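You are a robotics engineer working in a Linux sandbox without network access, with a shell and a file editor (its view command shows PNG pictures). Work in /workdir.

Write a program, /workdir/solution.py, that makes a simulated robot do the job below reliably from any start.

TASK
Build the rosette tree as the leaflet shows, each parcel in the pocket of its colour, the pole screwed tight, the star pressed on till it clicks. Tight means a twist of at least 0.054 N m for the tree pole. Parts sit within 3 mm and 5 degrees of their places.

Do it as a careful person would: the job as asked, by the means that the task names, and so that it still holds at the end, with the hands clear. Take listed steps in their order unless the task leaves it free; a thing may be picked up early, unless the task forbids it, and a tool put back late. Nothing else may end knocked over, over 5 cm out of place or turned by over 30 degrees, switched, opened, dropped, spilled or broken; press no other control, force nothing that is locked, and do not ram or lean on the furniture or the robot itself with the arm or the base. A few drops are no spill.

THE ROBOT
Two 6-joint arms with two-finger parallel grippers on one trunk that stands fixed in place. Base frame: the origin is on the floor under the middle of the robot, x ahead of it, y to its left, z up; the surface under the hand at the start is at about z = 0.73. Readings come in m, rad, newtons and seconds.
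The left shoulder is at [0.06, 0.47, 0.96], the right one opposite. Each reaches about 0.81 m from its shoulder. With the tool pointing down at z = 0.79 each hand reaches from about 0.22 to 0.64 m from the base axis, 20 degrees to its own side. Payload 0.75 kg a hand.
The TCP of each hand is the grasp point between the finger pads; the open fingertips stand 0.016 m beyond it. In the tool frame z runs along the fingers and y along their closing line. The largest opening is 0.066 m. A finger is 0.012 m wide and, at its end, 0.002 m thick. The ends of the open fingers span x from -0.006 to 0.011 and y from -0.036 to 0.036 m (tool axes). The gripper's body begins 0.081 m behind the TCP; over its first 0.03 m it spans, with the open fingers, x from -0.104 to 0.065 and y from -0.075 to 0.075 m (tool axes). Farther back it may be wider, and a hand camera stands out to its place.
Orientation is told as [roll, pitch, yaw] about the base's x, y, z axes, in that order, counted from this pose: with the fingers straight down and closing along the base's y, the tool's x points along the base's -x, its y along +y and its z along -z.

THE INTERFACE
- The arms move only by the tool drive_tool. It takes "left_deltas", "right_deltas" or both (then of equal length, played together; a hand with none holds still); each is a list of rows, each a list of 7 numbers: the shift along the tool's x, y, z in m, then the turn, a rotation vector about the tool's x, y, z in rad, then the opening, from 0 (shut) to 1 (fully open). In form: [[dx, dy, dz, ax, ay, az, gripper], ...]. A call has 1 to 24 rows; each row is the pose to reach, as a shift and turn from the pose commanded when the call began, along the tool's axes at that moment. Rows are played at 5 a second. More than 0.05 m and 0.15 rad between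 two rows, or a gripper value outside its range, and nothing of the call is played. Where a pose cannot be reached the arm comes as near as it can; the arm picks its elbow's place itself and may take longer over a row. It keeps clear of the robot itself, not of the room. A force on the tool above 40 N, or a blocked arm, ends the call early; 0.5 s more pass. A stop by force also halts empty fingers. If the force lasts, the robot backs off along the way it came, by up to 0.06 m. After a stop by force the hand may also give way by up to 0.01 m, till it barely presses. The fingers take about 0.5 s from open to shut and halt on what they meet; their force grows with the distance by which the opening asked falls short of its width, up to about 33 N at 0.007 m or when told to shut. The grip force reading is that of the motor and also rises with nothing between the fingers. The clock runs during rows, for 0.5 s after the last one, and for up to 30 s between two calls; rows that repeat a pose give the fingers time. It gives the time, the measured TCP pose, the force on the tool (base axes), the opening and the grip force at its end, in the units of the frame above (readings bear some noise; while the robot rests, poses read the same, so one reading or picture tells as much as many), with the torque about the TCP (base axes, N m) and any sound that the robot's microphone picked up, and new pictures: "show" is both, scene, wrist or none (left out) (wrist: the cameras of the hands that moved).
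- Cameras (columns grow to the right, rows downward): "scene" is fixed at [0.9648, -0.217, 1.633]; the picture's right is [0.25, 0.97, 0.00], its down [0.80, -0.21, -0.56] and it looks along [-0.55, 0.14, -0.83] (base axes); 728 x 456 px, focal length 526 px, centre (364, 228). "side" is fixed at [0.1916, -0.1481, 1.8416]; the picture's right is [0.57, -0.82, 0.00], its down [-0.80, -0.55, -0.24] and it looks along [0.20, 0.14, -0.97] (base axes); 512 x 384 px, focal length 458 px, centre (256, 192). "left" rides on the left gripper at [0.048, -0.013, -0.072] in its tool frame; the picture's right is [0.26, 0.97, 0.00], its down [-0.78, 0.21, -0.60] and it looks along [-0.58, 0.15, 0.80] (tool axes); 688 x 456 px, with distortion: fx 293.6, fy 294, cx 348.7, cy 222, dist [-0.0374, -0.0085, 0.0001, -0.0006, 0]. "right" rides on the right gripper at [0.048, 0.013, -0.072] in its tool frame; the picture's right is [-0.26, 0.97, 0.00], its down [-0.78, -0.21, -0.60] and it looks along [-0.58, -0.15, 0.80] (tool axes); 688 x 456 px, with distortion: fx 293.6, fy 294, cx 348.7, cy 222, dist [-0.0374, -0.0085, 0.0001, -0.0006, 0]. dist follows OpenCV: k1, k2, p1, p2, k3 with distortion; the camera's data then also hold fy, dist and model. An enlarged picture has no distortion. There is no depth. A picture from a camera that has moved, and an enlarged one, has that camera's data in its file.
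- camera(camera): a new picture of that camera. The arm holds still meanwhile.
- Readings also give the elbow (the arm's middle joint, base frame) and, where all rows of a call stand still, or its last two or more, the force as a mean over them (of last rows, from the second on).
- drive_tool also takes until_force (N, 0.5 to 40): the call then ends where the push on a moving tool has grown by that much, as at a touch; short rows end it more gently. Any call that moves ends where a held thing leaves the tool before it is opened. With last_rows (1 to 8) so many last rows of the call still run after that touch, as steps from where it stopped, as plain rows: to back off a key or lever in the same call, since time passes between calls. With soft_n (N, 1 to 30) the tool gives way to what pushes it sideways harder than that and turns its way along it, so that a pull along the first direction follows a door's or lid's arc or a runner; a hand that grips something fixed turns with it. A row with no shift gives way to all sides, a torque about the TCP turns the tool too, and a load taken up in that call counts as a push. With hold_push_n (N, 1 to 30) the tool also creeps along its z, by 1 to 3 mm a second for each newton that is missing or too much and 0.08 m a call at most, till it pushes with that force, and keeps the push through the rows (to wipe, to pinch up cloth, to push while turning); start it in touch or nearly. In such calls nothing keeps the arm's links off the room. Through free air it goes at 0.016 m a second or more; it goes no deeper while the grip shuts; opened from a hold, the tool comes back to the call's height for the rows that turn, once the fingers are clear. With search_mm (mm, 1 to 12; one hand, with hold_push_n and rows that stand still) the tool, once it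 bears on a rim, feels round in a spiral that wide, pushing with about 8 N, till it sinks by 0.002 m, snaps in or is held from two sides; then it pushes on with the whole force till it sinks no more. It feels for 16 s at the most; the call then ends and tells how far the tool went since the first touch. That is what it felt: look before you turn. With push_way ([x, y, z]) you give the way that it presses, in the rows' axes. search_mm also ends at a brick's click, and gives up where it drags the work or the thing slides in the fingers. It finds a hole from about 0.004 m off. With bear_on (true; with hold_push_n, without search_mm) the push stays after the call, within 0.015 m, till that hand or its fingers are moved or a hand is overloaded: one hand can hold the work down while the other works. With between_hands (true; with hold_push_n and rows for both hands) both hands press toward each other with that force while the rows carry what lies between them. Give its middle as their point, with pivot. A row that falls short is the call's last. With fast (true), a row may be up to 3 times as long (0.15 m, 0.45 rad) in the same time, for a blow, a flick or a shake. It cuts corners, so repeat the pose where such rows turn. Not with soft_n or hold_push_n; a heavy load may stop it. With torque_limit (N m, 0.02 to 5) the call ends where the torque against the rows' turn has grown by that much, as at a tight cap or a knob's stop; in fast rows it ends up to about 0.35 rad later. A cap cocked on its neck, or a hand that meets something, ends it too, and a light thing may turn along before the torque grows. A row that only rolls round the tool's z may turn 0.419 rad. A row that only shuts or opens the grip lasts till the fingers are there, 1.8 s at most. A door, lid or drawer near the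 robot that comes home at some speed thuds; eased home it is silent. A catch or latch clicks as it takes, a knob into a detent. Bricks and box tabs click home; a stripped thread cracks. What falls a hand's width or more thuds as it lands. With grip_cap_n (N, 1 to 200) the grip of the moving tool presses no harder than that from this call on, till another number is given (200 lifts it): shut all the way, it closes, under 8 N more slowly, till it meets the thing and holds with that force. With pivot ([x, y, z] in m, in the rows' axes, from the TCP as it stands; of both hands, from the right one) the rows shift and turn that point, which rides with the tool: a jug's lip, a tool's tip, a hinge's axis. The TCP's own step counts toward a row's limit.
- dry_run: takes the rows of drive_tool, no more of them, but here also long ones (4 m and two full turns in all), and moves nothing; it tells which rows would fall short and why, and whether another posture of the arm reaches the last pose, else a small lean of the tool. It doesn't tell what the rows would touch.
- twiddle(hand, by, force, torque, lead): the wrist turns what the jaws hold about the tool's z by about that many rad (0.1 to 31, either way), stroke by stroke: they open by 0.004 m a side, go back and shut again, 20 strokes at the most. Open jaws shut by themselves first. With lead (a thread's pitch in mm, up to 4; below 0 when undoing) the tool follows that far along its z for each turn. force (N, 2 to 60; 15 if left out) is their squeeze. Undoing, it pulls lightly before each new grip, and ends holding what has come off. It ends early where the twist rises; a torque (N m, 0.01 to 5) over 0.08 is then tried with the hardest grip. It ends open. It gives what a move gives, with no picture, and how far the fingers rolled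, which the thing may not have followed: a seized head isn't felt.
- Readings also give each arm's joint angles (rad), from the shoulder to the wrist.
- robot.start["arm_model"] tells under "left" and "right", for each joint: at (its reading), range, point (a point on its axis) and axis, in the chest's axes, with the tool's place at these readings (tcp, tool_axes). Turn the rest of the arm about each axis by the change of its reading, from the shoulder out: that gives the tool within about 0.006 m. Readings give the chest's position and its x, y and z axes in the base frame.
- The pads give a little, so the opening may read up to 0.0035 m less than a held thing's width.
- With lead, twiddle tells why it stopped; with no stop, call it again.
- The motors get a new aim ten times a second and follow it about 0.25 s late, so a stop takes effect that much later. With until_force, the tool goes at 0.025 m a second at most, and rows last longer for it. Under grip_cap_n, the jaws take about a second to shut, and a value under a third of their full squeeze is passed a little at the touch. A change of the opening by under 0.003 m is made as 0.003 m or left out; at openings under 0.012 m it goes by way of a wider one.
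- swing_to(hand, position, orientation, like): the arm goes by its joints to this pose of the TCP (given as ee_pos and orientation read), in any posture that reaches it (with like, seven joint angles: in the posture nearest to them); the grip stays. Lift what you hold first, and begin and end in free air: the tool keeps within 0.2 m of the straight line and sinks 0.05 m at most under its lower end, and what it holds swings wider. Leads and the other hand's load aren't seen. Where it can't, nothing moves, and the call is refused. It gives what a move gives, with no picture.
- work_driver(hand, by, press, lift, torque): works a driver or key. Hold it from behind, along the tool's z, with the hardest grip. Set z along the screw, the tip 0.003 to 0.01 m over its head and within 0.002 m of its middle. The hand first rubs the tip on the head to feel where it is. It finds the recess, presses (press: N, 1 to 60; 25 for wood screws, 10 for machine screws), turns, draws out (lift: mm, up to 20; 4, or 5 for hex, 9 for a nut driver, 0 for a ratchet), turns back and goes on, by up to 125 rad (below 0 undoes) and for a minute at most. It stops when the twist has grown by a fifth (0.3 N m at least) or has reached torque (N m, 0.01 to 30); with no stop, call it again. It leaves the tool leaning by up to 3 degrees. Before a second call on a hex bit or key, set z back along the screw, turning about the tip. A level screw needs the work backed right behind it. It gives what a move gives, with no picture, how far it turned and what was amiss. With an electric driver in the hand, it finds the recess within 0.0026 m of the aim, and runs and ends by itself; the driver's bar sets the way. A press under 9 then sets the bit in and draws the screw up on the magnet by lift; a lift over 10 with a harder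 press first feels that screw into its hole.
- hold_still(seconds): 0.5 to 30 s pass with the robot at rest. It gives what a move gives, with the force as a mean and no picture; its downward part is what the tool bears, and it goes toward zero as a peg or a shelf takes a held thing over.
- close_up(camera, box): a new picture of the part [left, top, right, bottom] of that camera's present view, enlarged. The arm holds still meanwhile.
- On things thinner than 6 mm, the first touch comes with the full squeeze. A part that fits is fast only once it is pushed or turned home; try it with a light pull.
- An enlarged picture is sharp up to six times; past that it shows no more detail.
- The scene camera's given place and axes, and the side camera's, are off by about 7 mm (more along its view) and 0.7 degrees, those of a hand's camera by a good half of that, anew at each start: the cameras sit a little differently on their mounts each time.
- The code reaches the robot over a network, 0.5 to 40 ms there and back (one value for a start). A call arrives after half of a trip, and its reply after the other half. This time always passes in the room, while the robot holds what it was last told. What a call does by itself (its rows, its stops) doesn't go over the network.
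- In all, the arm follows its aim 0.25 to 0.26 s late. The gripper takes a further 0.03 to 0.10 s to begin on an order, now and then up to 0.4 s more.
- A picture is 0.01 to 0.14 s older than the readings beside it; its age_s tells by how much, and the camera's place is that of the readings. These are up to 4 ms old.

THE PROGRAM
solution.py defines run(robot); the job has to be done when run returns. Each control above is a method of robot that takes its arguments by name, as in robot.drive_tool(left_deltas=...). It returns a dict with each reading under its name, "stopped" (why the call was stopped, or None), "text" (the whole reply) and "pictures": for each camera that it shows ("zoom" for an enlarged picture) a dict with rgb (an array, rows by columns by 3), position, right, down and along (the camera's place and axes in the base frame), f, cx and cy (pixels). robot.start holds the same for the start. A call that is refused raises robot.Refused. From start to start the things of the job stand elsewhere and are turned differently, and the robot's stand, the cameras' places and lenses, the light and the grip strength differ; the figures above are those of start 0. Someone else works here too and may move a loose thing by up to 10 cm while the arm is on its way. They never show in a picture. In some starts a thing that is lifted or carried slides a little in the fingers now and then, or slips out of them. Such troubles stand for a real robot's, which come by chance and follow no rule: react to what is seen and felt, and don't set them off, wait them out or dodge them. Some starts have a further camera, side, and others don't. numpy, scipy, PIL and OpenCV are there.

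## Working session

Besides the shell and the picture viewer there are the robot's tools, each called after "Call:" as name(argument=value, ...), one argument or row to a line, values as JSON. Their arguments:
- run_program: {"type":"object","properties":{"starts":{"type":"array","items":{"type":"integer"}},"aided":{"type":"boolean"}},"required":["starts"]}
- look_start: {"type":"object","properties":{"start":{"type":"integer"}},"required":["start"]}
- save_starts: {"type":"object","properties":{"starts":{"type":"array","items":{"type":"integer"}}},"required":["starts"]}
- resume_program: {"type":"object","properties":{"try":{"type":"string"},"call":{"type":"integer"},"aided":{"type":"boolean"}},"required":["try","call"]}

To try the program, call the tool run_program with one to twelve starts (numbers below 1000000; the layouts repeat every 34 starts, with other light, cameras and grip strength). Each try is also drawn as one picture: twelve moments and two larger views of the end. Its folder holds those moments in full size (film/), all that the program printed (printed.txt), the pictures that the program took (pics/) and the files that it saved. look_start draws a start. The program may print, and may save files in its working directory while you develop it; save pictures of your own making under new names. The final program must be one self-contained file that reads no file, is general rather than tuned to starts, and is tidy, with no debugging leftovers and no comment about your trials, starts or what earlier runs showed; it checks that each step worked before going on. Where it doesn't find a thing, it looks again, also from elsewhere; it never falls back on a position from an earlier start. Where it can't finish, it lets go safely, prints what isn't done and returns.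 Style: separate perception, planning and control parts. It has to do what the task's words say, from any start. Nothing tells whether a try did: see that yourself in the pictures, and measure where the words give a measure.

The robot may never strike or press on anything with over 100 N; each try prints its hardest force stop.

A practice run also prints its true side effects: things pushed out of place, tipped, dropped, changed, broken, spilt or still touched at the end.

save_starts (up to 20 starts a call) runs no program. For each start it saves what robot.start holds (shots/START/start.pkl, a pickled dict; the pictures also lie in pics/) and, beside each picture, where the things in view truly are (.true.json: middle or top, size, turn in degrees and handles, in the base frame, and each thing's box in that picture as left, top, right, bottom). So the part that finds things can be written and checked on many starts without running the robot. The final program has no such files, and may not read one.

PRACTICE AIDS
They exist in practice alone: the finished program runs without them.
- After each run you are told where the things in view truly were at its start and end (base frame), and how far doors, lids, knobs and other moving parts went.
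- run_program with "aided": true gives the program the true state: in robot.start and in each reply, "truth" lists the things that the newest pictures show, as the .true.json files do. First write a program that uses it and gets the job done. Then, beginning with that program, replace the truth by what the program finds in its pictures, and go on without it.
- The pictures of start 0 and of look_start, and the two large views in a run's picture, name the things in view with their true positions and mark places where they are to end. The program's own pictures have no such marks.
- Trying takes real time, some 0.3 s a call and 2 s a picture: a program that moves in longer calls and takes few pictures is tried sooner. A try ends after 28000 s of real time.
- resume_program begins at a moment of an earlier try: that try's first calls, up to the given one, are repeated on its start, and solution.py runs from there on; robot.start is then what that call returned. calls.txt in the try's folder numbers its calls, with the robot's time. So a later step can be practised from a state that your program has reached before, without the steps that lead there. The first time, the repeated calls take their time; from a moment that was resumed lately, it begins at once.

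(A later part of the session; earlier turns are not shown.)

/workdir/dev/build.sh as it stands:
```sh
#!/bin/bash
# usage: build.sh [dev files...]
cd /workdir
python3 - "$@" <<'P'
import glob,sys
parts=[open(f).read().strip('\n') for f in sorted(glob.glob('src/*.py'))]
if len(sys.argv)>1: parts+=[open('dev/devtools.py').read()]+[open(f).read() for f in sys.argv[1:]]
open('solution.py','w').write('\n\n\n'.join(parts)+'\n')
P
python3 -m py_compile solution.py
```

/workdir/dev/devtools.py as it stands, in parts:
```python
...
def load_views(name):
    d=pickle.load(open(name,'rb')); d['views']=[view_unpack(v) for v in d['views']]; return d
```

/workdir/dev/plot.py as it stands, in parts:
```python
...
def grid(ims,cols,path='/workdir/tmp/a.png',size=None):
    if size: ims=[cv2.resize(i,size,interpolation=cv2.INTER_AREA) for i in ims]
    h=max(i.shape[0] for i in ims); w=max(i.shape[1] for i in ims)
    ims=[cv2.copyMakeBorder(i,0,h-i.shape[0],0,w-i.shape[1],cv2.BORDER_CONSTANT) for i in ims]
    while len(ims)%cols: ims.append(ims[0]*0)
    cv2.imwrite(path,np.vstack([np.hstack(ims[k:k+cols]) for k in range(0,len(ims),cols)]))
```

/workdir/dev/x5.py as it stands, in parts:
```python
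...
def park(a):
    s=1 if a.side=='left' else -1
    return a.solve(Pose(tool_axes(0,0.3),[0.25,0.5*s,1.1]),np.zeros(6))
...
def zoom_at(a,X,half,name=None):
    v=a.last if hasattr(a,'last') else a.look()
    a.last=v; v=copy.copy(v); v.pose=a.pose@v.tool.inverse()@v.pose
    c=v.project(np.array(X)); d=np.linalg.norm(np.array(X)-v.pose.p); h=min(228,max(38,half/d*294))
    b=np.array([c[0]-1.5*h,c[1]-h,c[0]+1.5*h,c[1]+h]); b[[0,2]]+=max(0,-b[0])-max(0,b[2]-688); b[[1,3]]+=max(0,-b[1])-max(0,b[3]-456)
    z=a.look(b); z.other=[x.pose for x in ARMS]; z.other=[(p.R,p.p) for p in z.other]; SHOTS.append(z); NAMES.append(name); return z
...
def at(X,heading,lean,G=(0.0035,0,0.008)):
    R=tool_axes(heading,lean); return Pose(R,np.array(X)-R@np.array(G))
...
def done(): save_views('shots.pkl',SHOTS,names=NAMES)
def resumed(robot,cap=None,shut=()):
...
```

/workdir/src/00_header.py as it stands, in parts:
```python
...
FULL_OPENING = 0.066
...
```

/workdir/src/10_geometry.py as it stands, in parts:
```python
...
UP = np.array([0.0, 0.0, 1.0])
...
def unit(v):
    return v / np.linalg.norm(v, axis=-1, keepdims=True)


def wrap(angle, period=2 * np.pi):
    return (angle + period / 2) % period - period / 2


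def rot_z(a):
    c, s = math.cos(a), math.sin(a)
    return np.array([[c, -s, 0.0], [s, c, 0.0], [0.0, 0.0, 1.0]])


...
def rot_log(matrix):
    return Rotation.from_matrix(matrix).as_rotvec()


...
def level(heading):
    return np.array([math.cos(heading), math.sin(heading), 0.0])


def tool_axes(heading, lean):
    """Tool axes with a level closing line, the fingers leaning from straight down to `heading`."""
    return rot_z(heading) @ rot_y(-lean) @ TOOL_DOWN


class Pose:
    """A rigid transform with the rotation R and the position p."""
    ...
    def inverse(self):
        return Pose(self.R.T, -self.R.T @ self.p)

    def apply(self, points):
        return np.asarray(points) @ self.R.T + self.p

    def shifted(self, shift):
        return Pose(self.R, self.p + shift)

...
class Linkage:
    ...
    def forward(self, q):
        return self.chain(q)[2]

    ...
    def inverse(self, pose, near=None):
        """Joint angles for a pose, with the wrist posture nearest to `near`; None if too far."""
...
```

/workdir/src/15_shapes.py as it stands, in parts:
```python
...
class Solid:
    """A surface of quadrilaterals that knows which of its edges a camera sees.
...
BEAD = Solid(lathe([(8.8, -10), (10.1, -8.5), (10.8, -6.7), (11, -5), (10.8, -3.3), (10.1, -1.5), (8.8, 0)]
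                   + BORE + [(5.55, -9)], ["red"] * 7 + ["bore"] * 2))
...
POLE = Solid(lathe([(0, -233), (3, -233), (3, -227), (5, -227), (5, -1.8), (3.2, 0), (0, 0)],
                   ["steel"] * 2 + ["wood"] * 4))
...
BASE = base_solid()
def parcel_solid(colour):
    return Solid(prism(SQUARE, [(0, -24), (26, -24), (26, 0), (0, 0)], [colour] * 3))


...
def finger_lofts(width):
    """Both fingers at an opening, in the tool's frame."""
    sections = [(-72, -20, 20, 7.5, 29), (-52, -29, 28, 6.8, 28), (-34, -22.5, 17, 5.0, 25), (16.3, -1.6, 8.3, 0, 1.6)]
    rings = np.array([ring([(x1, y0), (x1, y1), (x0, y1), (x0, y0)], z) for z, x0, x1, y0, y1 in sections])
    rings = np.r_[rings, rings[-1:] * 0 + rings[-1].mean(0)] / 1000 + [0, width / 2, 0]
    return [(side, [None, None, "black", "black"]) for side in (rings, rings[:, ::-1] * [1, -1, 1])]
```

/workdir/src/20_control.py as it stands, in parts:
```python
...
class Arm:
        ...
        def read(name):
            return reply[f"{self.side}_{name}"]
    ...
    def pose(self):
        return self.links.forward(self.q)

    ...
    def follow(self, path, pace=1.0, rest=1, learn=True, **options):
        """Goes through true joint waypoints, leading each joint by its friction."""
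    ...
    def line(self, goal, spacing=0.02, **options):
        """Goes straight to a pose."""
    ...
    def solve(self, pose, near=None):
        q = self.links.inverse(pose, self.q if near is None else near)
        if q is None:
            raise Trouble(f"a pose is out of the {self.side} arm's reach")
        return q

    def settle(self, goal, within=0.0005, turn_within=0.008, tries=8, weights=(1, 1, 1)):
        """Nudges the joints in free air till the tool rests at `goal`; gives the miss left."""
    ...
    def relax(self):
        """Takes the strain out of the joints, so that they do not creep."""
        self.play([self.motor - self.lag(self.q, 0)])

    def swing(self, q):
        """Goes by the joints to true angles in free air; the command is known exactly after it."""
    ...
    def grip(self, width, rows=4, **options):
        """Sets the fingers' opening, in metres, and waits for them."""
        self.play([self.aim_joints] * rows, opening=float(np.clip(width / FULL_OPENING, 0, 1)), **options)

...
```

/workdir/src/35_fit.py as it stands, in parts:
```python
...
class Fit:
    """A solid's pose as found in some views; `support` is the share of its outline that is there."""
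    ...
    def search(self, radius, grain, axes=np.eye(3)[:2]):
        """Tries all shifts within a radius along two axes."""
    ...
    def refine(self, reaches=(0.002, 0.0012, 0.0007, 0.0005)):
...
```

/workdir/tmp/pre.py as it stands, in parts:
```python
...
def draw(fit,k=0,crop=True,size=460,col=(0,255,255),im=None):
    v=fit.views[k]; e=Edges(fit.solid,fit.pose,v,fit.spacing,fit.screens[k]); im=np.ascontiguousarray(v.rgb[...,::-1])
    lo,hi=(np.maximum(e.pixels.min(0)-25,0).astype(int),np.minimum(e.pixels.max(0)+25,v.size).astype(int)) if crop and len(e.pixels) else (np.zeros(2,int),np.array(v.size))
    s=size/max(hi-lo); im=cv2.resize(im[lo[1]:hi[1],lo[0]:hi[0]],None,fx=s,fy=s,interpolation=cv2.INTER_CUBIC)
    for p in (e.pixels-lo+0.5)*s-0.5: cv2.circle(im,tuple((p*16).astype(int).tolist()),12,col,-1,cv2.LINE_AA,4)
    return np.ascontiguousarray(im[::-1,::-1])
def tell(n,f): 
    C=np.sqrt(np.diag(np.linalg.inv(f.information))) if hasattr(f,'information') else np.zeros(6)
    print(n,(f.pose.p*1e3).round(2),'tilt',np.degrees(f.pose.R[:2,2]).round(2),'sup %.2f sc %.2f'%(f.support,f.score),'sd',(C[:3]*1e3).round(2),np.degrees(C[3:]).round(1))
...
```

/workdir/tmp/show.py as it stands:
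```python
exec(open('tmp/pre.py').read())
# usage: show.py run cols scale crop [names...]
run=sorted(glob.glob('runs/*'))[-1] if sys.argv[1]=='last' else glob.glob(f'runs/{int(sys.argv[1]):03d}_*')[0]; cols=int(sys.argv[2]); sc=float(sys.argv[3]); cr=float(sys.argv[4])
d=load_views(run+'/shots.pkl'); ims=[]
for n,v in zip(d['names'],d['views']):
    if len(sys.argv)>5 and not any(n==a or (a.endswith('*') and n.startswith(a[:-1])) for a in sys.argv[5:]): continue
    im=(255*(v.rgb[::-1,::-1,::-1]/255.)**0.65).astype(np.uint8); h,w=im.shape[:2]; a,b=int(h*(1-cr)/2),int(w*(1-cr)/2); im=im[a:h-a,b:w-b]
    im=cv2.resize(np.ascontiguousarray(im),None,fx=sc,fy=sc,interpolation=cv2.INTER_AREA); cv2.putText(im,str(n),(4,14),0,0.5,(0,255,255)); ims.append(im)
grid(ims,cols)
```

View /workdir/tmp/a.png

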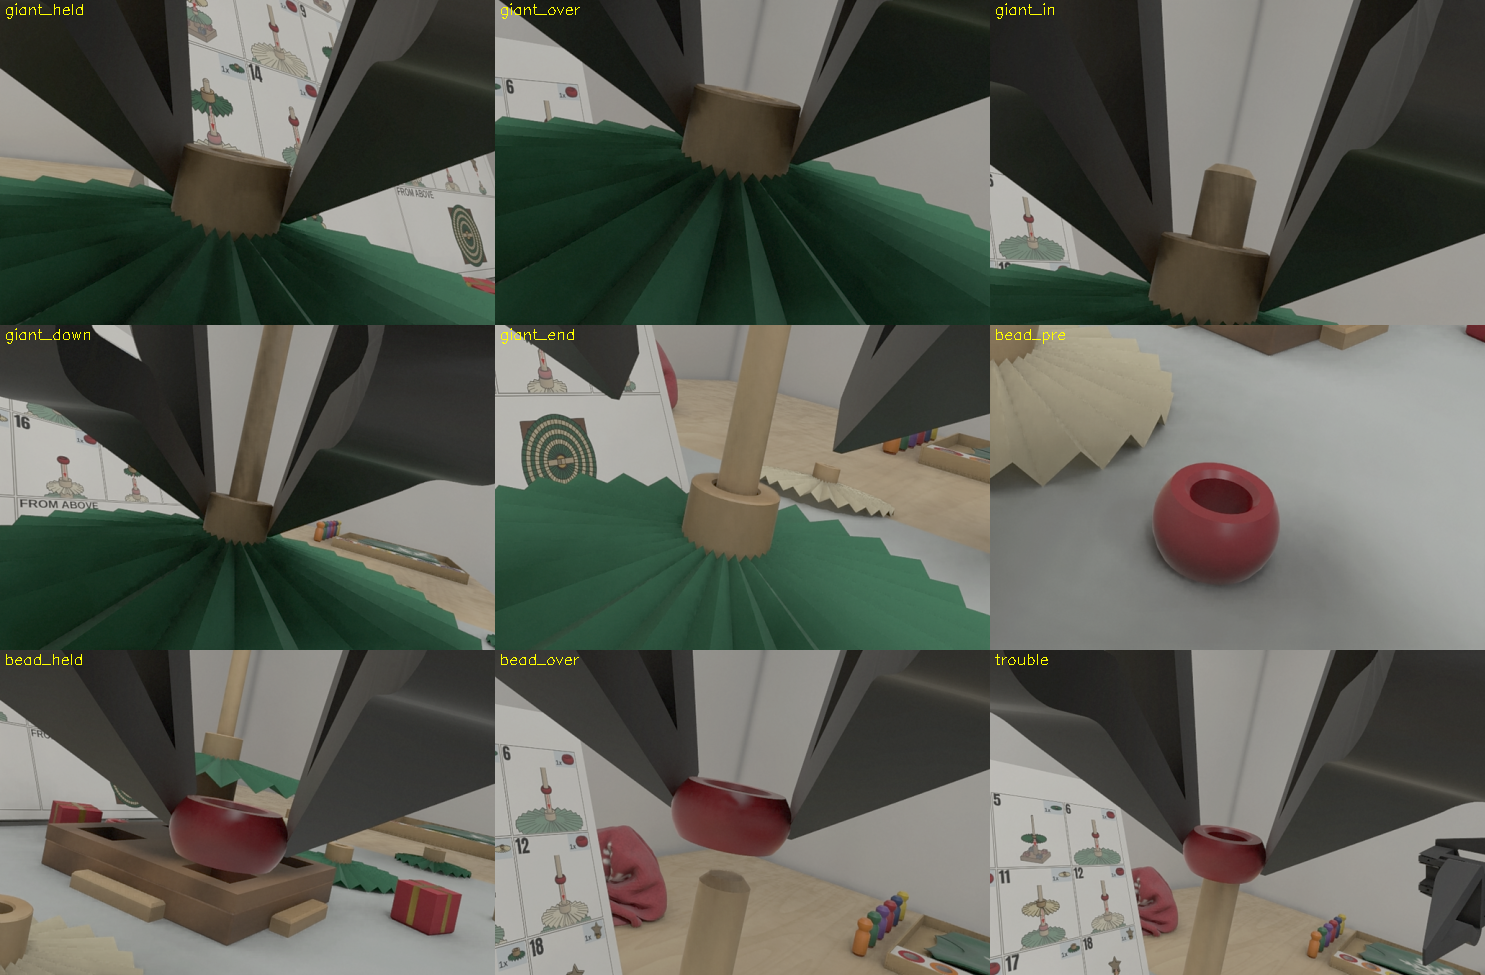

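```bash
cd /workdir && grep -n close_up runs/020_start5/calls.txt | tail -4; cat > dev/e11.py <<'E'
LEAN=0.925
def go(a,pose,**kw): a.follow([a.solve(pose)],**kw)
def rel(l,r,solid,held,TOP,name):
    out=[];H=np.zeros((3,3));g=np.zeros(3)
    for a in(l,r):
        P=l.pose@held
        z=zoom_at(a,(P.p+TOP)/2-[0,0,0.003],0.025,name+a.side)
        sc=[(Solid(*finger_lofts(l.width+0.001)),l.pose)]
        f=Fit(solid,[z],P,[.003,.003,.003,.15,.15,.001],screens=sc)
        ax=np.array([np.cross(UP,unit((P.p-z.pose.p)*[1,1,0])),UP])
        f.search(0.004,0.0005,ax).refine()
        p=Fit(POLE,[z],Pose(None,TOP),[.002,.002,.002,.01,.01,.001],screens=sc).search(0.004,0.0005,ax).refine()
        d=f.pose.apply([0,0,-0.01])-p.pose.p
        C=np.linalg.inv(f.information)[:3,:3]+np.linalg.inv(p.information)[:3,:3]; ray=unit(P.p-z.pose.p); C+=np.outer(ray,ray)*0.002**2+np.eye(3)*1e-4**2
        W=np.linalg.inv(C); H+=W; g+=W@d
        out.append(f'{a.side} d{(d*1e3).round(1)} tilt{np.degrees(f.pose.R[:2,2]).round(0)} s{f.support:.2f},{p.support:.2f}')
    d=np.linalg.solve(H,g); print(name,(d*1e3).round(2),*out); return d
def run(robot):
    robot,l,r=resumed(robot,shut=['left'])
    H=np.array([0.4716,-0.0655,0.7598]); TOP=np.array([0.4721,-0.0646,0.9897]); h2=-1.2
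    R=tool_axes(0.5,0.925); go(r,Pose(R,TOP-0.11*level(0.5)+[0,0,0.03])); r.relax()
    over=at(np.r_[TOP[:2],TOP[2]+0.0165],h2,LEAN)
    l.line(over.shifted([0,0,0.01])); l.line(over); l.settle(over); l.relax()
    held=l.pose.inverse()@Pose(None,l.pose.apply([0.0035,0,0.008]))
    fw=level(h2); sd=np.cross(UP,fw)
    for k,(u,v) in enumerate([(0,0),(0,1),(1,0),(-1,0),(0,-1.6),(1.6,0),(-1.6,0),(0,2.3),(2.3,0),(-2.3,0)]):
        d=rel(l,r,BEAD,held,TOP,f'a{k}'); want=(u*fw+v*sd)/1e3+[0,0,0.004]
        over=Pose(over.R,l.pose.p+want-d); l.settle(over,0.0003,tries=6)
        d=rel(l,r,BEAD,held,TOP,f'b{k}'); print('   off fw,sd',round(d@fw*1e3,2),round(d@sd*1e3,2),end=' ')
        over=Pose(over.R,l.pose.p)
        for dz in (0.004,0.009,0.016):
            w=over.shifted([0,0,-dz]); l.line(w,pace=0.15,learn=False); e=l.pose.p-w.p; print('|',round(e@fw*1e3,1),round(e@sd*1e3,1),round(e[2]*1e3,1),l.force[2],end=' ')
            if e[2]>0.005: print('JAM',end=''); break
        print()
        l.line(over.shifted([0,0,0.008]),pace=0.2); l.line(over,pace=0.2); l.relax()
    done()
E
dev/build.sh dev/x5.py dev/e11.py
```

```text
244:244 360.0 s close_up
252:252 369.2 s close_up
258:258 378.0 s close_up
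262:262 381.0 s close_up
```

Call:
resume_program(
  try="020_start5",
  call=258,
)

```text
start 5: the program ran to its end; ended at 498 s after 159 calls; force stops 0; side effects: tr bead is still touched; picture: runs/021_start5/film.png
truly, at the start (base frame, m): red toy parcel middle [0.36, -0.136, 0.751], turned 157.0 degrees; blue toy parcel middle [0.276, 0.049, 0.751], turned -32.0 degrees; red toy parcel middle [0.569, -0.052, 0.751], turned -116.0 degrees; blue toy parcel middle [0.545, -0.234, 0.751], turned 135.0 degrees; tree trunk middle [0.567, 0.004, 0.764], turned -104.0 degrees; giant green rosette middle [0.532, 0.202, 0.751], turned -90.0 degrees; red spacer bead middle [0.443, 0.367, 0.735], turned 123.0 degrees; huge cream rosette middle [0.571, -0.416, 0.749], turned -99.0 degrees; red spacer bead middle [0.367, 0.095, 0.744], turned 81.0 degrees; large green rosette middle [0.442, -0.217, 0.75], turned -90.0 degrees; red spacer bead middle [0.251, 0.173, 0.744], turned -5.0 degrees; medium cream rosette middle [0.442, 0.09, 0.75], turned -90.0 degrees; red spacer bead middle [0.256, -0.035, 0.744], turned -129.0 degrees; small green rosette middle [0.395, -0.4, 0.75], turned 68.0 degrees; red spacer bead middle [0.302, -0.008, 0.744], turned -50.0 degrees; little cream rosette middle [0.328, 0.219, 0.749], turned 49.0 degrees
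truly, at the end (base frame, m): red toy parcel middle [0.36, -0.136, 0.751], turned 157.0 degrees; blue toy parcel middle [0.276, 0.049, 0.751], turned -33.0 degrees; red toy parcel middle [0.569, -0.052, 0.751], turned -116.0 degrees; blue toy parcel middle [0.545, -0.234, 0.751], turned 135.0 degrees; tree trunk middle [0.473, -0.059, 0.786], turned -111.0 degrees; giant green rosette middle [0.472, -0.059, 0.814], turned -102.0 degrees; red spacer bead middle [0.443, 0.367, 0.735], turned 123.0 degrees; huge cream rosette middle [0.571, -0.417, 0.749], turned -100.0 degrees; red spacer bead middle [0.47, -0.055, 1.01], turned 88.0 degrees; large green rosette middle [0.442, -0.217, 0.75], turned -90.0 degrees; red spacer bead middle [0.251, 0.173, 0.744], turned -5.0 degrees; medium cream rosette middle [0.442, 0.09, 0.75], turned -90.0 degrees; red spacer bead middle [0.256, -0.035, 0.744], turned -129.0 degrees; small green rosette middle [0.395, -0.4, 0.75], turned 68.0 degrees; red spacer bead middle [0.302, -0.008, 0.744], turned -50.0 degrees; little cream rosette middle [0.328, 0.219, 0.749], turned 49.0 degrees
4.5] tilt[-0. -1.] s0.90,0.99 right d[ 0.2 -0.8  4.8] tilt[-0.  1.] s1.00,0.86
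b2 [-0.32 -0.74  3.68] left d[-0.4 -0.6  3.7] tilt[ 0. -1.] s0.92,1.00 right d[-0.6 -0.9  3.8] tilt[-0.  1.] s1.00,0.87
   off fw,sd 0.57 -0.56 | 0.4 -0.0 1.8 3.6 | 0.9 -0.4 3.4 6.6 | 0.6 0.2 2.4 7.0 
a3 [0.04 0.37 4.25] left d[-0.4  1.2  4.3] tilt[ 3. -9.] s1.00,0.99 right d[-0.8 -0.   4.5] tilt[ 2. -4.] s1.00,0.97
b3 [-0.25  0.81  4.37] left d[-0.8  1.8  4.4] tilt[ 3. -9.] s1.00,1.00 right d[-1.1  0.4  4.7] tilt[ 2. -3.] s0.90,0.98
   off fw,sd -0.85 0.06 | -0.5 0.1 -0.0 3.8 | 0.1 0.2 3.8 7.2 | 0.3 -0.1 3.4 6.3 
a4 [ 0.18 -0.26  4.76] left d[-0.4  0.8  4.9] tilt[ 2. -7.] s1.00,1.00 right d[-0.5 -0.6  4.9] tilt[ 1. -3.] s1.00,0.91
b4 [-1.57 -0.16  2.95] left d[-2.2  1.   3.1] tilt[ 2. -8.] s1.00,0.99 right d[-2.4 -0.5  3.1] tilt[ 1. -2.] s0.91,0.91
   off fw,sd -0.43 -1.52 | -0.4 0.7 -0.3 6.8 | -0.1 0.7 2.5 5.7 | 0.2 0.8 2.7 5.9 
a5 [-2.05  0.35  2.68] left d[-2.5  1.1  2.8] tilt[ 1. -5.] s1.00,0.93 right d[-2.9 -0.   2.8] tilt[ 0. -1.] s1.00,0.93
b5 [ 0.64 -1.54  4.03] left d[ 0.3 -0.9  4.1] tilt[ 1. -5.] s0.99,0.98 right d[-0.1 -1.9  4.2] tilt[ 1. -2.] s1.00,0.96
   off fw,sd 1.67 0.04 | 0.5 -0.4 0.4 5.1 | 0.1 0.1 1.9 7.0 | 0.4 -0.2 4.0 7.4 
a6 [ 0.36 -1.84  8.73] left d[-0.4 -0.4  9. ] tilt[-2. -4.] s0.49,0.96 right d[-0.1 -2.3  8.3] tilt[-0.  1.] s0.68,0.92
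b6 [-0.27  0.58  3.96] left d[-1.3  2.8  4.4] tilt[-2. -3.] s0.52,0.97 right d[-0.9  1.4  2.4] tilt[ 1. -2.] s0.52,0.90
   off fw,sd -0.64 -0.05 | 0.7 -0.1 3.9 8.5 | 0.5 -0.2 5.7 6.3 JAM
a7 [-0.12  1.92  2.87] left d[-1.2  4.2  3.5] tilt[ 2. -6.] s1.00,0.95 right d[-1.2  1.8  1.9] tilt[ 0. -1.] s0.49,0.98
b7 [1.11 2.45 4.07] left d[0.8 3.  4.3] tilt[ 2. -6.] s1.00,0.97 right d[0.8 0.5 2.2] tilt[0. 1.] s0.80,0.93
   off fw,sd -1.88 1.92 | -0.2 0.7 1.1 4.2 | 0.5 -0.5 3.2 6.4 | 0.6 -1.7 1.7 6.5 
a8 [0.81 0.96 3.27] left d[-0.1  2.9  3.9] tilt[ 2. -6.] s1.00,0.96 right d[-0.4 -0.1  1.6] tilt[ 1. -1.] s0.36,0.95
b8 [ 1.35 -3.59  4.16] left d[-0.3 -0.4  5. ] tilt[ 2. -6.] s1.00,0.95 right d[ 0.1 -3.6  2.9] tilt[-1.  2.] s0.46,0.96
   off fw,sd 3.83 -0.04 | 0.3 -0.4 0.6 4.3 | 0.5 -0.4 1.6 6.6 | 0.6 0.4 5.9 7.9 JAM
a9 [ 1.1  -4.14 -1.04] left d[ 0.6 -4.  -2.1] tilt[-3.  1.] s0.39,0.99 right d[ 0.6 -4.1  3.3] tilt[-0.  0.] s0.22,0.95
b9 [ 0.88 -0.65  7.15] left d[-1.1  2.   4.7] tilt[-4.  1.] s0.44,0.88 right d[-0.6 -1.3 12.1] tilt[2. 3.] s0.52,0.81
   off fw,sd 0.93 0.58 | 0.0 -0.5 0.6 5.4 | 0.4 -0.5 0.1 5.9 | 0.4 -0.4 3.3 7.3
```

```bash
cd /workdir && head -9 runs/021_start5/printed.txt; python3 tmp/show.py last 6 0.5 0.75 'b*'
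```

```text
a0 [-0.35  3.01  7.71] left d[-0.4  3.1  7.7] tilt[-0. -1.] s0.95,0.84 right d[-0.9  2.7  7.8] tilt[-0.  0.] s1.00,0.78
b0 [-0.18 -0.9   5.75] left d[-0.3 -0.6  5.8] tilt[ 0. -0.] s0.93,0.97 right d[-1.  -1.3  6. ] tilt[-0.  2.] s0.93,0.90
   off fw,sd 0.77 -0.49 | -0.2 0.2 -0.1 4.7 | 0.2 -0.2 1.3 5.3 | 0.1 -0.3 1.1 6.5 
a1 [-0.45 -0.48  5.68] left d[-0.6 -0.2  5.7] tilt[-0. -1.] s0.93,0.94 right d[-1.1 -0.8  5.9] tilt[-1.  1.] s0.92,0.91
b1 [0.43 0.32 4.77] left d[0.3 0.5 4.7] tilt[-0. -0.] s0.91,1.00 right d[0.  0.1 5. ] tilt[-0.  1.] s0.92,0.91
   off fw,sd -0.14 0.52 | 0.1 -0.2 0.2 6.3 | 0.1 -0.2 0.1 5.1 | 0.1 0.6 1.3 5.4 
a2 [ 0.63 -0.55  4.55] left d[ 0.6 -0.5  4.5] tilt[-0. -1.] s0.90,0.99 right d[ 0.2 -0.8  4.8] tilt[-0.  1.] s1.00,0.86
b2 [-0.32 -0.74  3.68] left d[-0.4 -0.6  3.7] tilt[ 0. -1.] s0.92,1.00 right d[-0.6 -0.9  3.8] tilt[-0.  1.] s1.00,0.87
   off fw,sd 0.57 -0.56 | 0.4 -0.0 1.8 3.6 | 0.9 -0.4 3.4 6.6 | 0.6 0.2 2.4 7.0 
```

View /workdir/tmp/a.png

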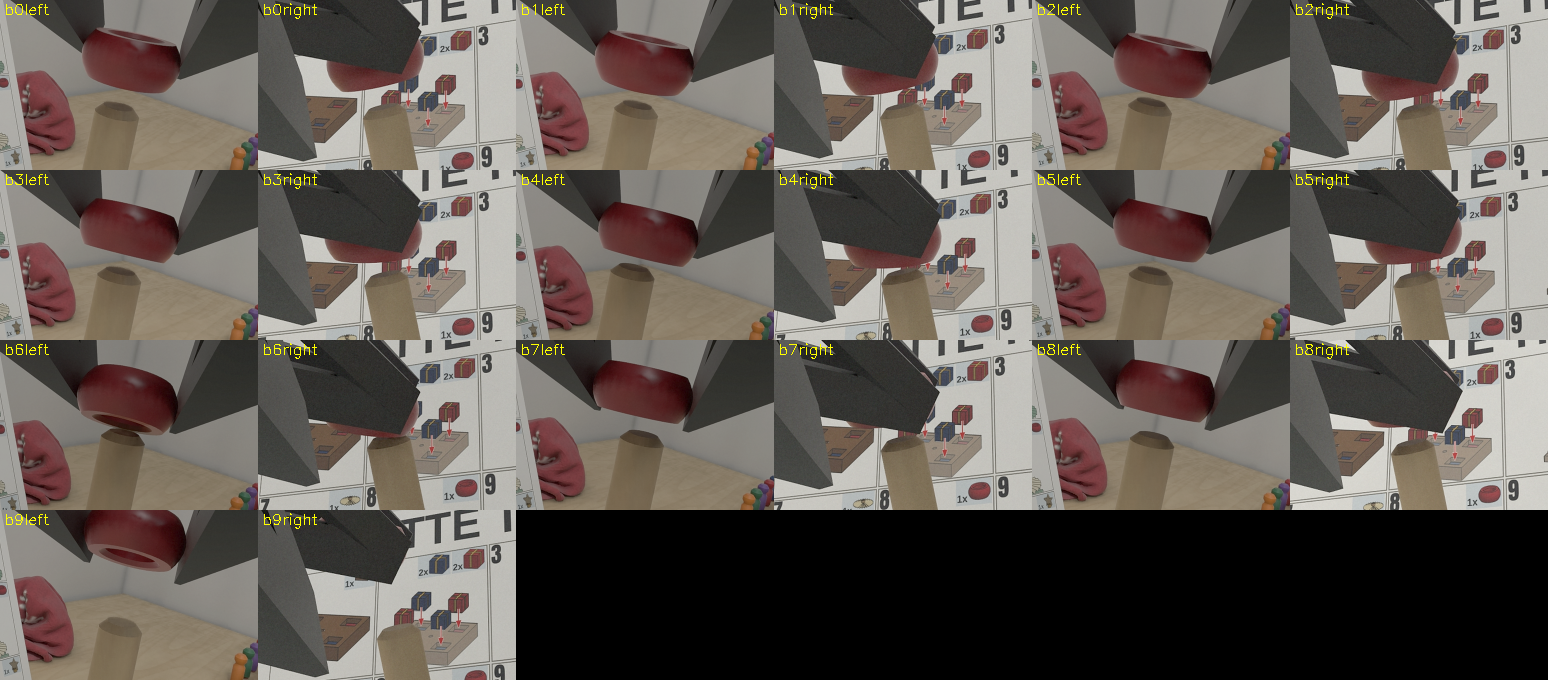

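```bash
cd /workdir && python3 - <<'E'
exec(open('tmp/pre.py').read())
ims=[]
for i in range(20):
    im=cv2.imread(f'shots/{i}/pics/000_scene.png'); im=cv2.resize(im,(400,250),interpolation=cv2.INTER_AREA); cv2.putText(im,str(i),(4,16),0,0.6,(0,255,255),2); ims.append(im)
grid(ims,4)
E
```

```text
(no output)
```

View /workdir/tmp/a.png

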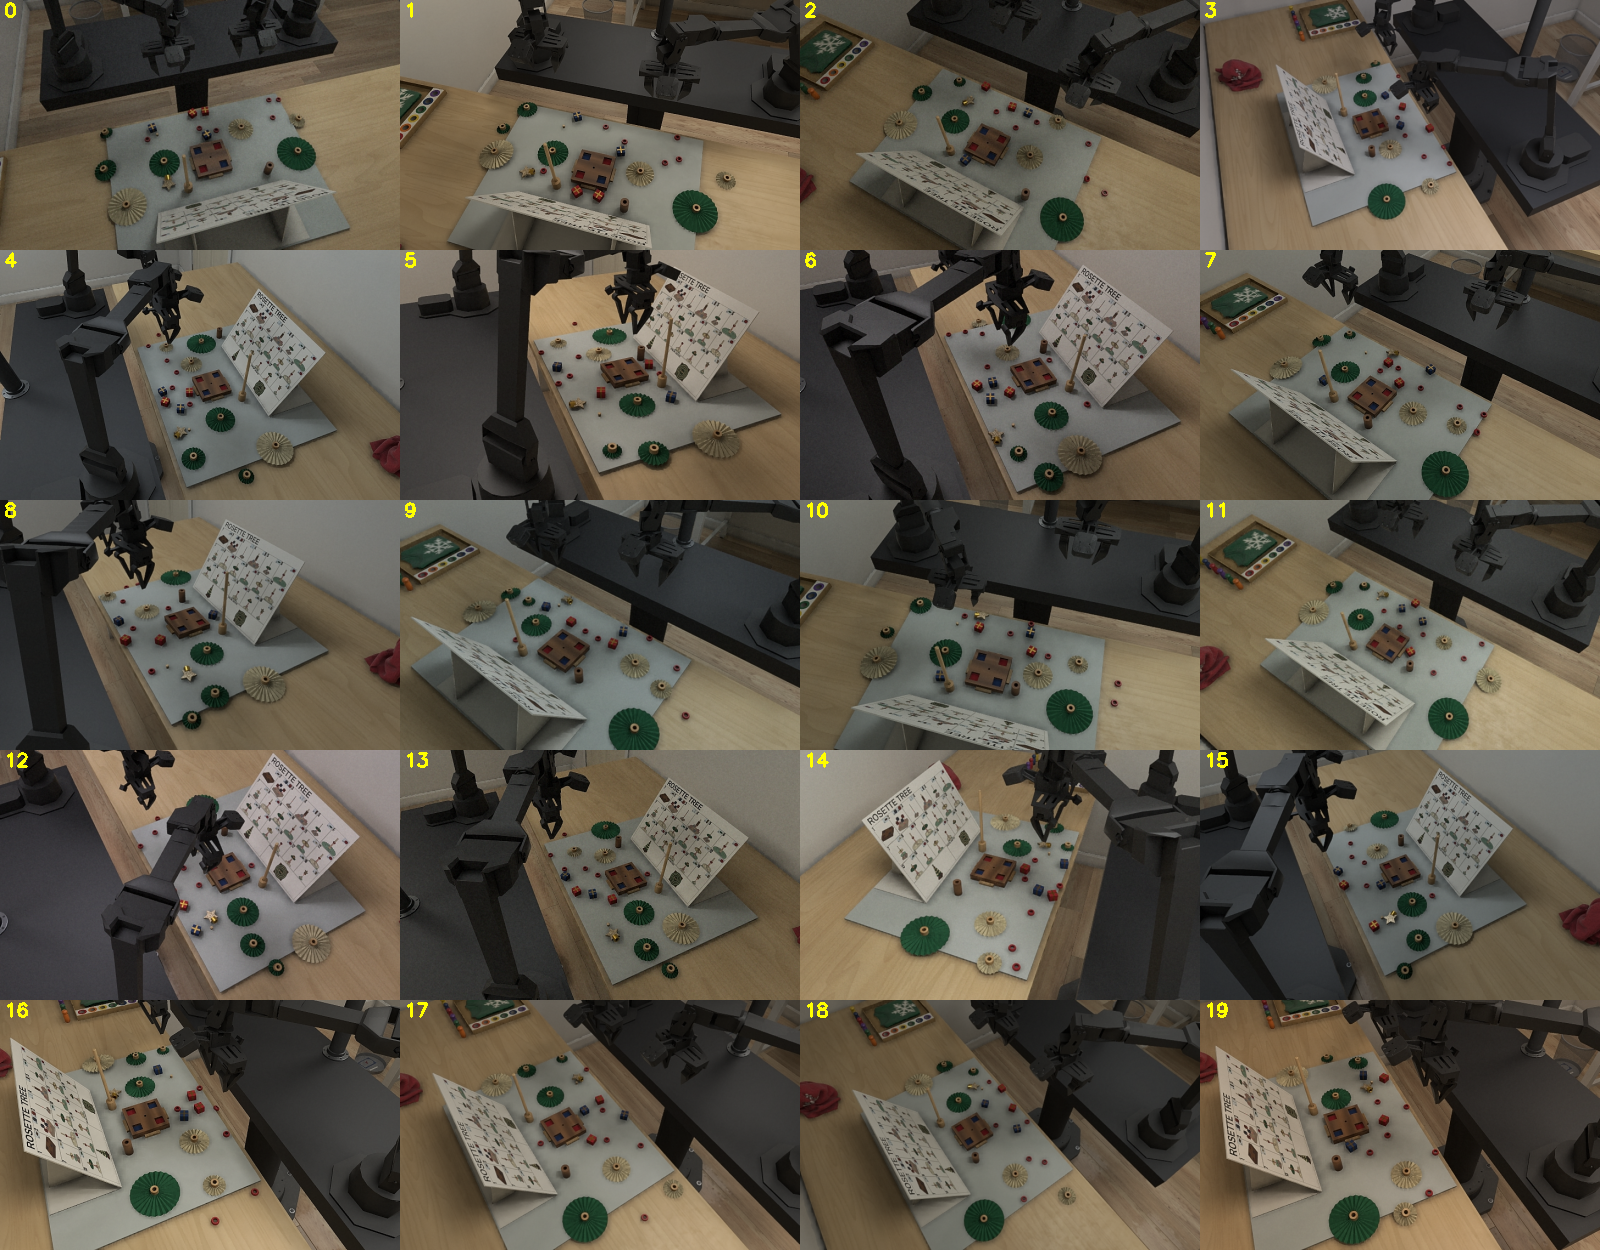

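```bash
cd /workdir && python3 - <<'E'
exec(open('tmp/pre.py').read())
d=load_views('runs/007_start5/cal.pkl'); vs=d['views']; ims=[]
for side in('left','right'):
    V=[v for v in vs if v.side==side]
    W=[]
    for v in V:
        v.screens=[]; v.pose=v.tool.inverse()@v.pose; W.append(v)
    f=Fit(Solid(*finger_lofts(V[0].width)),W,Pose(),[.004]*3+[.005]*3,0.002)
    ims.append(draw(f,1,crop=False,size=760))
    f.refine((0.004,0.003,0.002,0.001,0.0007,0.0005)); tell(side,f); print(np.degrees(rot_log(f.pose.R)))
    ims.append(draw(f,1,crop=False,size=760))
grid([(255*(i/255.)**0.6).astype(np.uint8) for i in ims],2)
E
```

```text
Traceback (most recent call last):
  File "<stdin>", line 2, in <module>
  File "<string>", line 24, in load_views
FileNotFoundError: [Errno 2] No such file or directory: 'runs/007_start5/cal.pkl'
```

View /workdir/tmp/a.png

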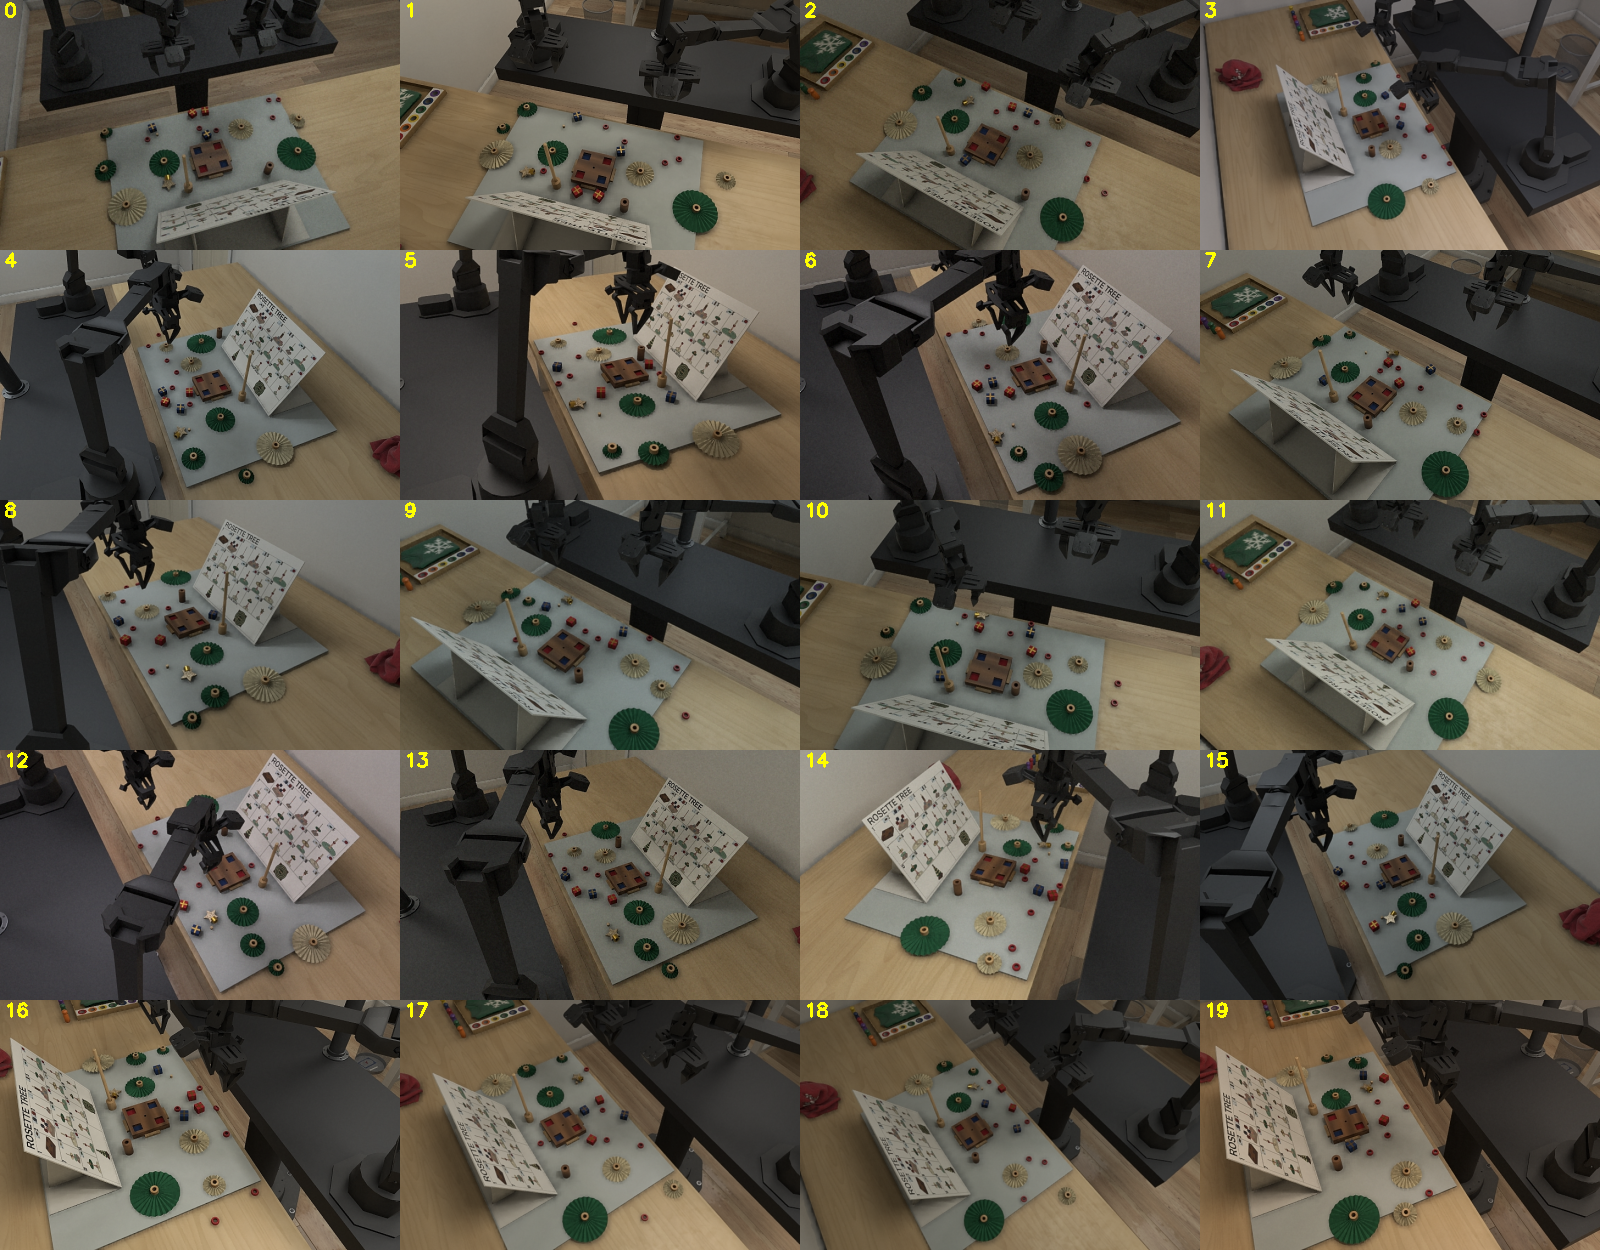

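```bash
cd /workdir && ls runs/*/cal.pkl; python3 - <<'E'
exec(open('tmp/pre.py').read())
d=load_views(glob.glob('runs/*/cal.pkl')[0]); vs=d['views']; ims=[]
for side in('left','right'):
    V=[v for v in vs if v.side==side]
    W=[]
    for v in V:
        v.screens=[]; v.pose=v.tool.inverse()@v.pose; W.append(v)
    f=Fit(Solid(*finger_lofts(0.066)),W,Pose(),[.004]*3+[.005]*3,0.002)
    ims.append(draw(f,1,crop=False,size=760))
    f.refine((0.004,0.003,0.002,0.001,0.0007,0.0005)); tell(side,f); print(np.degrees(rot_log(f.pose.R)))
    ims.append(draw(f,1,crop=False,size=760))
grid([(255*(i/255.)**0.6).astype(np.uint8) for i in ims],2)
E
```

```text
runs/006_start5/cal.pkl
left [ 0.69  1.02 -1.66] tilt [-0.39  0.31] sup 0.56 sc 0.00 sd [0.07 0.06 0.18] [0.1 0.1 0.1]
[-0.3142 -0.3903 -0.1107]
right [ 0.7   1.02 -1.52] tilt [-0.62 -0.5 ] sup 0.52 sc 0.00 sd [0.07 0.06 0.18] [0.1 0.1 0.1]
[ 0.4986 -0.6162 -0.0675]
```

View /workdir/tmp/a.png

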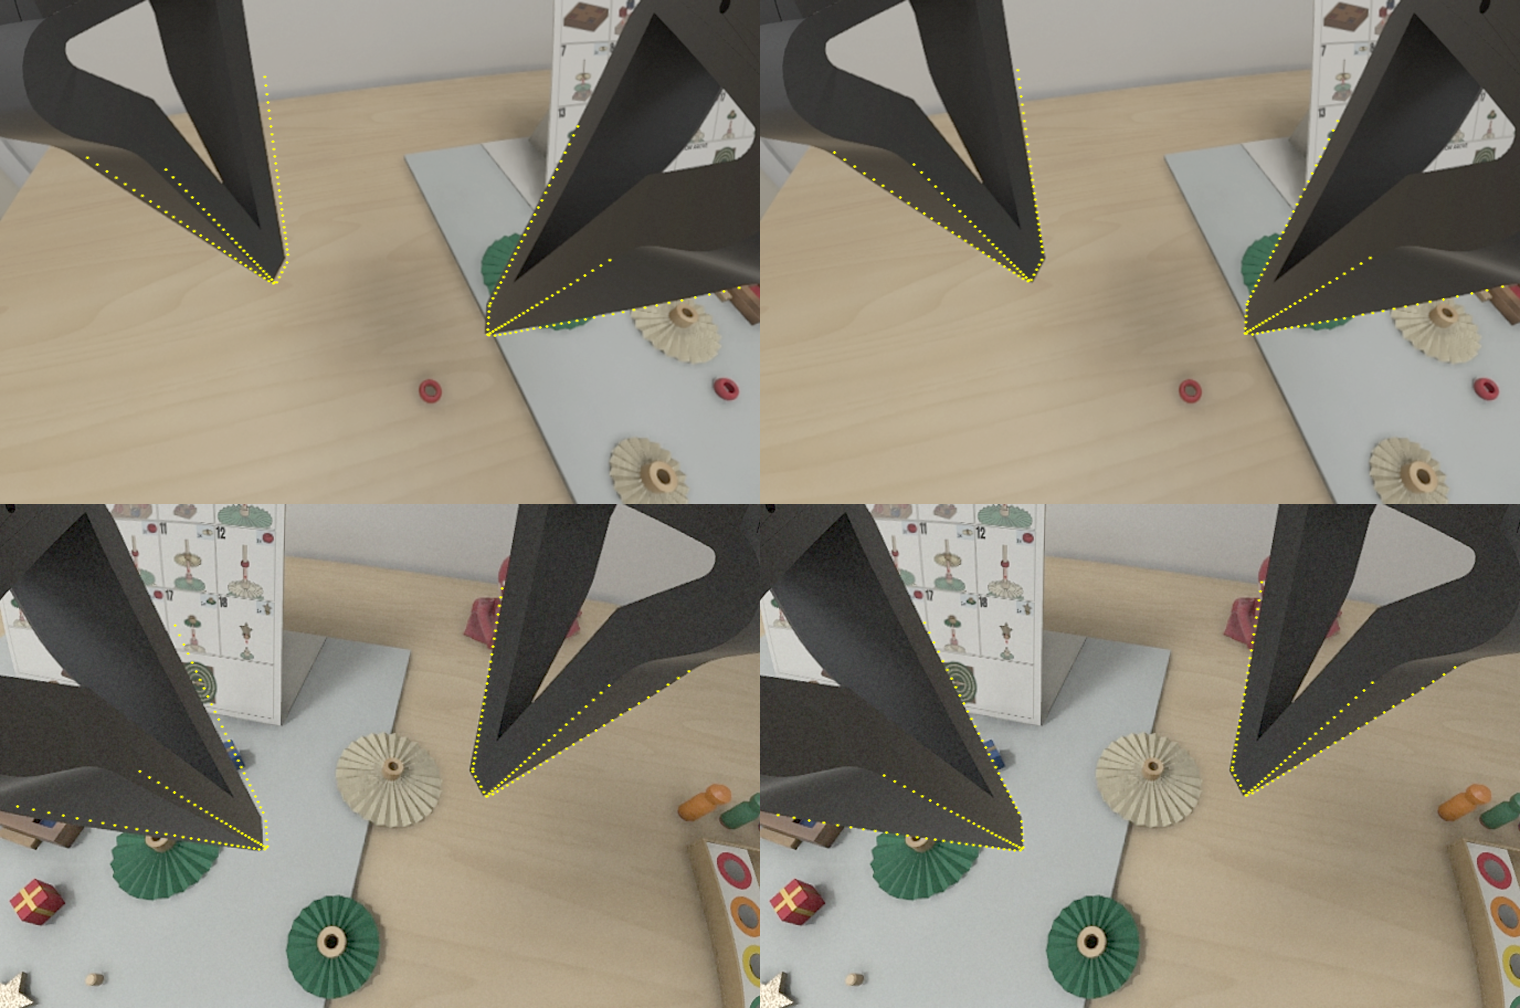

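```bash
cd /workdir && cat > dev/e12.py <<'E'
G=np.array([0.004,0.001,0.010])
def go(a,pose,**kw): a.follow([a.solve(pose)],**kw)
def yaw(P): return math.atan2(P.R[1,0],P.R[0,0])
def both(a,solid,held,B,name,half=0.05):
    P=a.pose@held; z=zoom_at(a,P.p-[0,0,0.02],half,name)
    f=Fit(solid,[z],P,[.003,.003,.003,.1,.1,.1]).refine((0.003,0.002,0.0012,0.0007,0.0005))
    b=Fit(BASE,[z],B,[.002,.002,.0005,.003,.003,.02],screens=[(solid,f.pose)]).refine()
    return f,b
def parcel(a,name,colour,X,yw,heading,lean,B,corner,h2,cap,tiltin=0):
    solid=parcel_solid(colour); X=np.array(X); a.opening=0.042/FULL_OPENING
    go(a,at(X+[0,0,0.15]-0.03*level(heading),heading,lean,G)); a.line(at(X+[0,0,0.04],heading,lean,G),rest=2); a.relax()
    z=zoom_at(a,X-[0,0,0.01],0.03,name+'_pre'); f=Fit(solid,[z],Pose(rot_z(np.radians(yw)),X),[.01,.01,.001,.01,.01,.1]).search(0.008,0.001).refine(); P=f.pose
    print(name,(P.p*1e3).round(1),round(np.degrees(yaw(P)),1),round(f.support,2))
    heading+=wrap(yaw(P)-heading,np.pi/2); P=Pose(rot_z(heading),P.p)
    g=at(P.p-[0,0,0.006],heading,lean,G); a.line(g.shifted([0,0,0.015])); a.line(g,pace=0.5); a.settle(g,0.0008,tries=4)
    a.grip(0,rows=8,grip_cap_n=cap); print('grip',a.width,a.reply[a.side+'_grasp_force'])
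    held=a.pose.inverse()@P
    a.line(g.shifted([0,0,0.06]),rest=2)
    def goal(B,held,up): return Pose(rot_z(yaw(B)+h2),B.apply([0.036*corner[0],0.036*corner[1],0.024+up]))@held.inverse()
    a.line(goal(B,held,0.035)); a.line(goal(B,held,0.006),pace=0.5); a.relax()
    for k in range(3):
        f,b=both(a,solid,held,B,f'{name}_{k}'); held=a.pose.inverse()@f.pose; B=b.pose
        w=goal(B,held,0.002); d=B.inverse()@f.pose
        print('  off',((d.p-[0.036*corner[0],0.036*corner[1],0.024])*1e3).round(2),'yaw',round(np.degrees(wrap(yaw(d)-h2)),1),'tilt',np.degrees(d.R[:2,2]).round(1),'sup',round(f.support,2),round(b.support,2),'B',(B.p*1e3).round(1),'held',(held.p*1e3).round(1),a.width)
        if k<2: print('  settle',round(a.settle(w,0.0003,tries=6,weights=(1,1,0.3))*1e3,2))
    for up in (0.0,-0.003,-0.007,-0.010):
        w=goal(B,held,up); a.line(w,pace=0.1,learn=False); e=a.pose.p-w.p; print('   in',up,(e*1e3).round(1),a.force)
        if e[2]>0.004: print('JAM'); break
    f,b=both(a,solid,held,B,f'{name}_in'); d=b.pose.inverse()@f.pose
    print('  end',((d.p-[0.036*corner[0],0.036*corner[1],0.024])*1e3).round(2),'tilt',np.degrees(d.R[:2,2]).round(1))
    a.relax(); a.grip(0.038); a.line(a.pose.shifted([0,0,0.05])); a.relax(); zoom_at(a,f.pose.p,0.04,name+'_end'); a.line(a.pose.shifted([-0.03,0,0.08]))
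    return B
def run(robot):
    robot,l,r=resumed(robot); l.swing(park(l)); r.swing(park(r))
    B=Pose(None,[0.4725,-0.0645,0.7598])
    try:
        B=parcel(r,'p1','red',[0.36,-0.141,0.762],157,np.radians(67),0.3,B,(1,-1),np.pi/2,6)
        B=parcel(r,'p2','blue',[0.543,-0.2395,0.761],135,np.radians(45),0.3,B,(-1,-1),0,10)
        go(r,r.links.forward(park(r)))
        B=parcel(l,'p3','blue',[0.276,0.044,0.762],-32,np.radians(-32),0.8,B,(1,1),-np.pi/2,6)
        B=parcel(l,'p4','red',[0.569,-0.057,0.762],-116,np.radians(-26),0.9,B,(-1,1),0,6)
    except Trouble as e: print(e)
    done()
E
dev/build.sh dev/x5.py dev/e12.py
```

```text
(no output)
```

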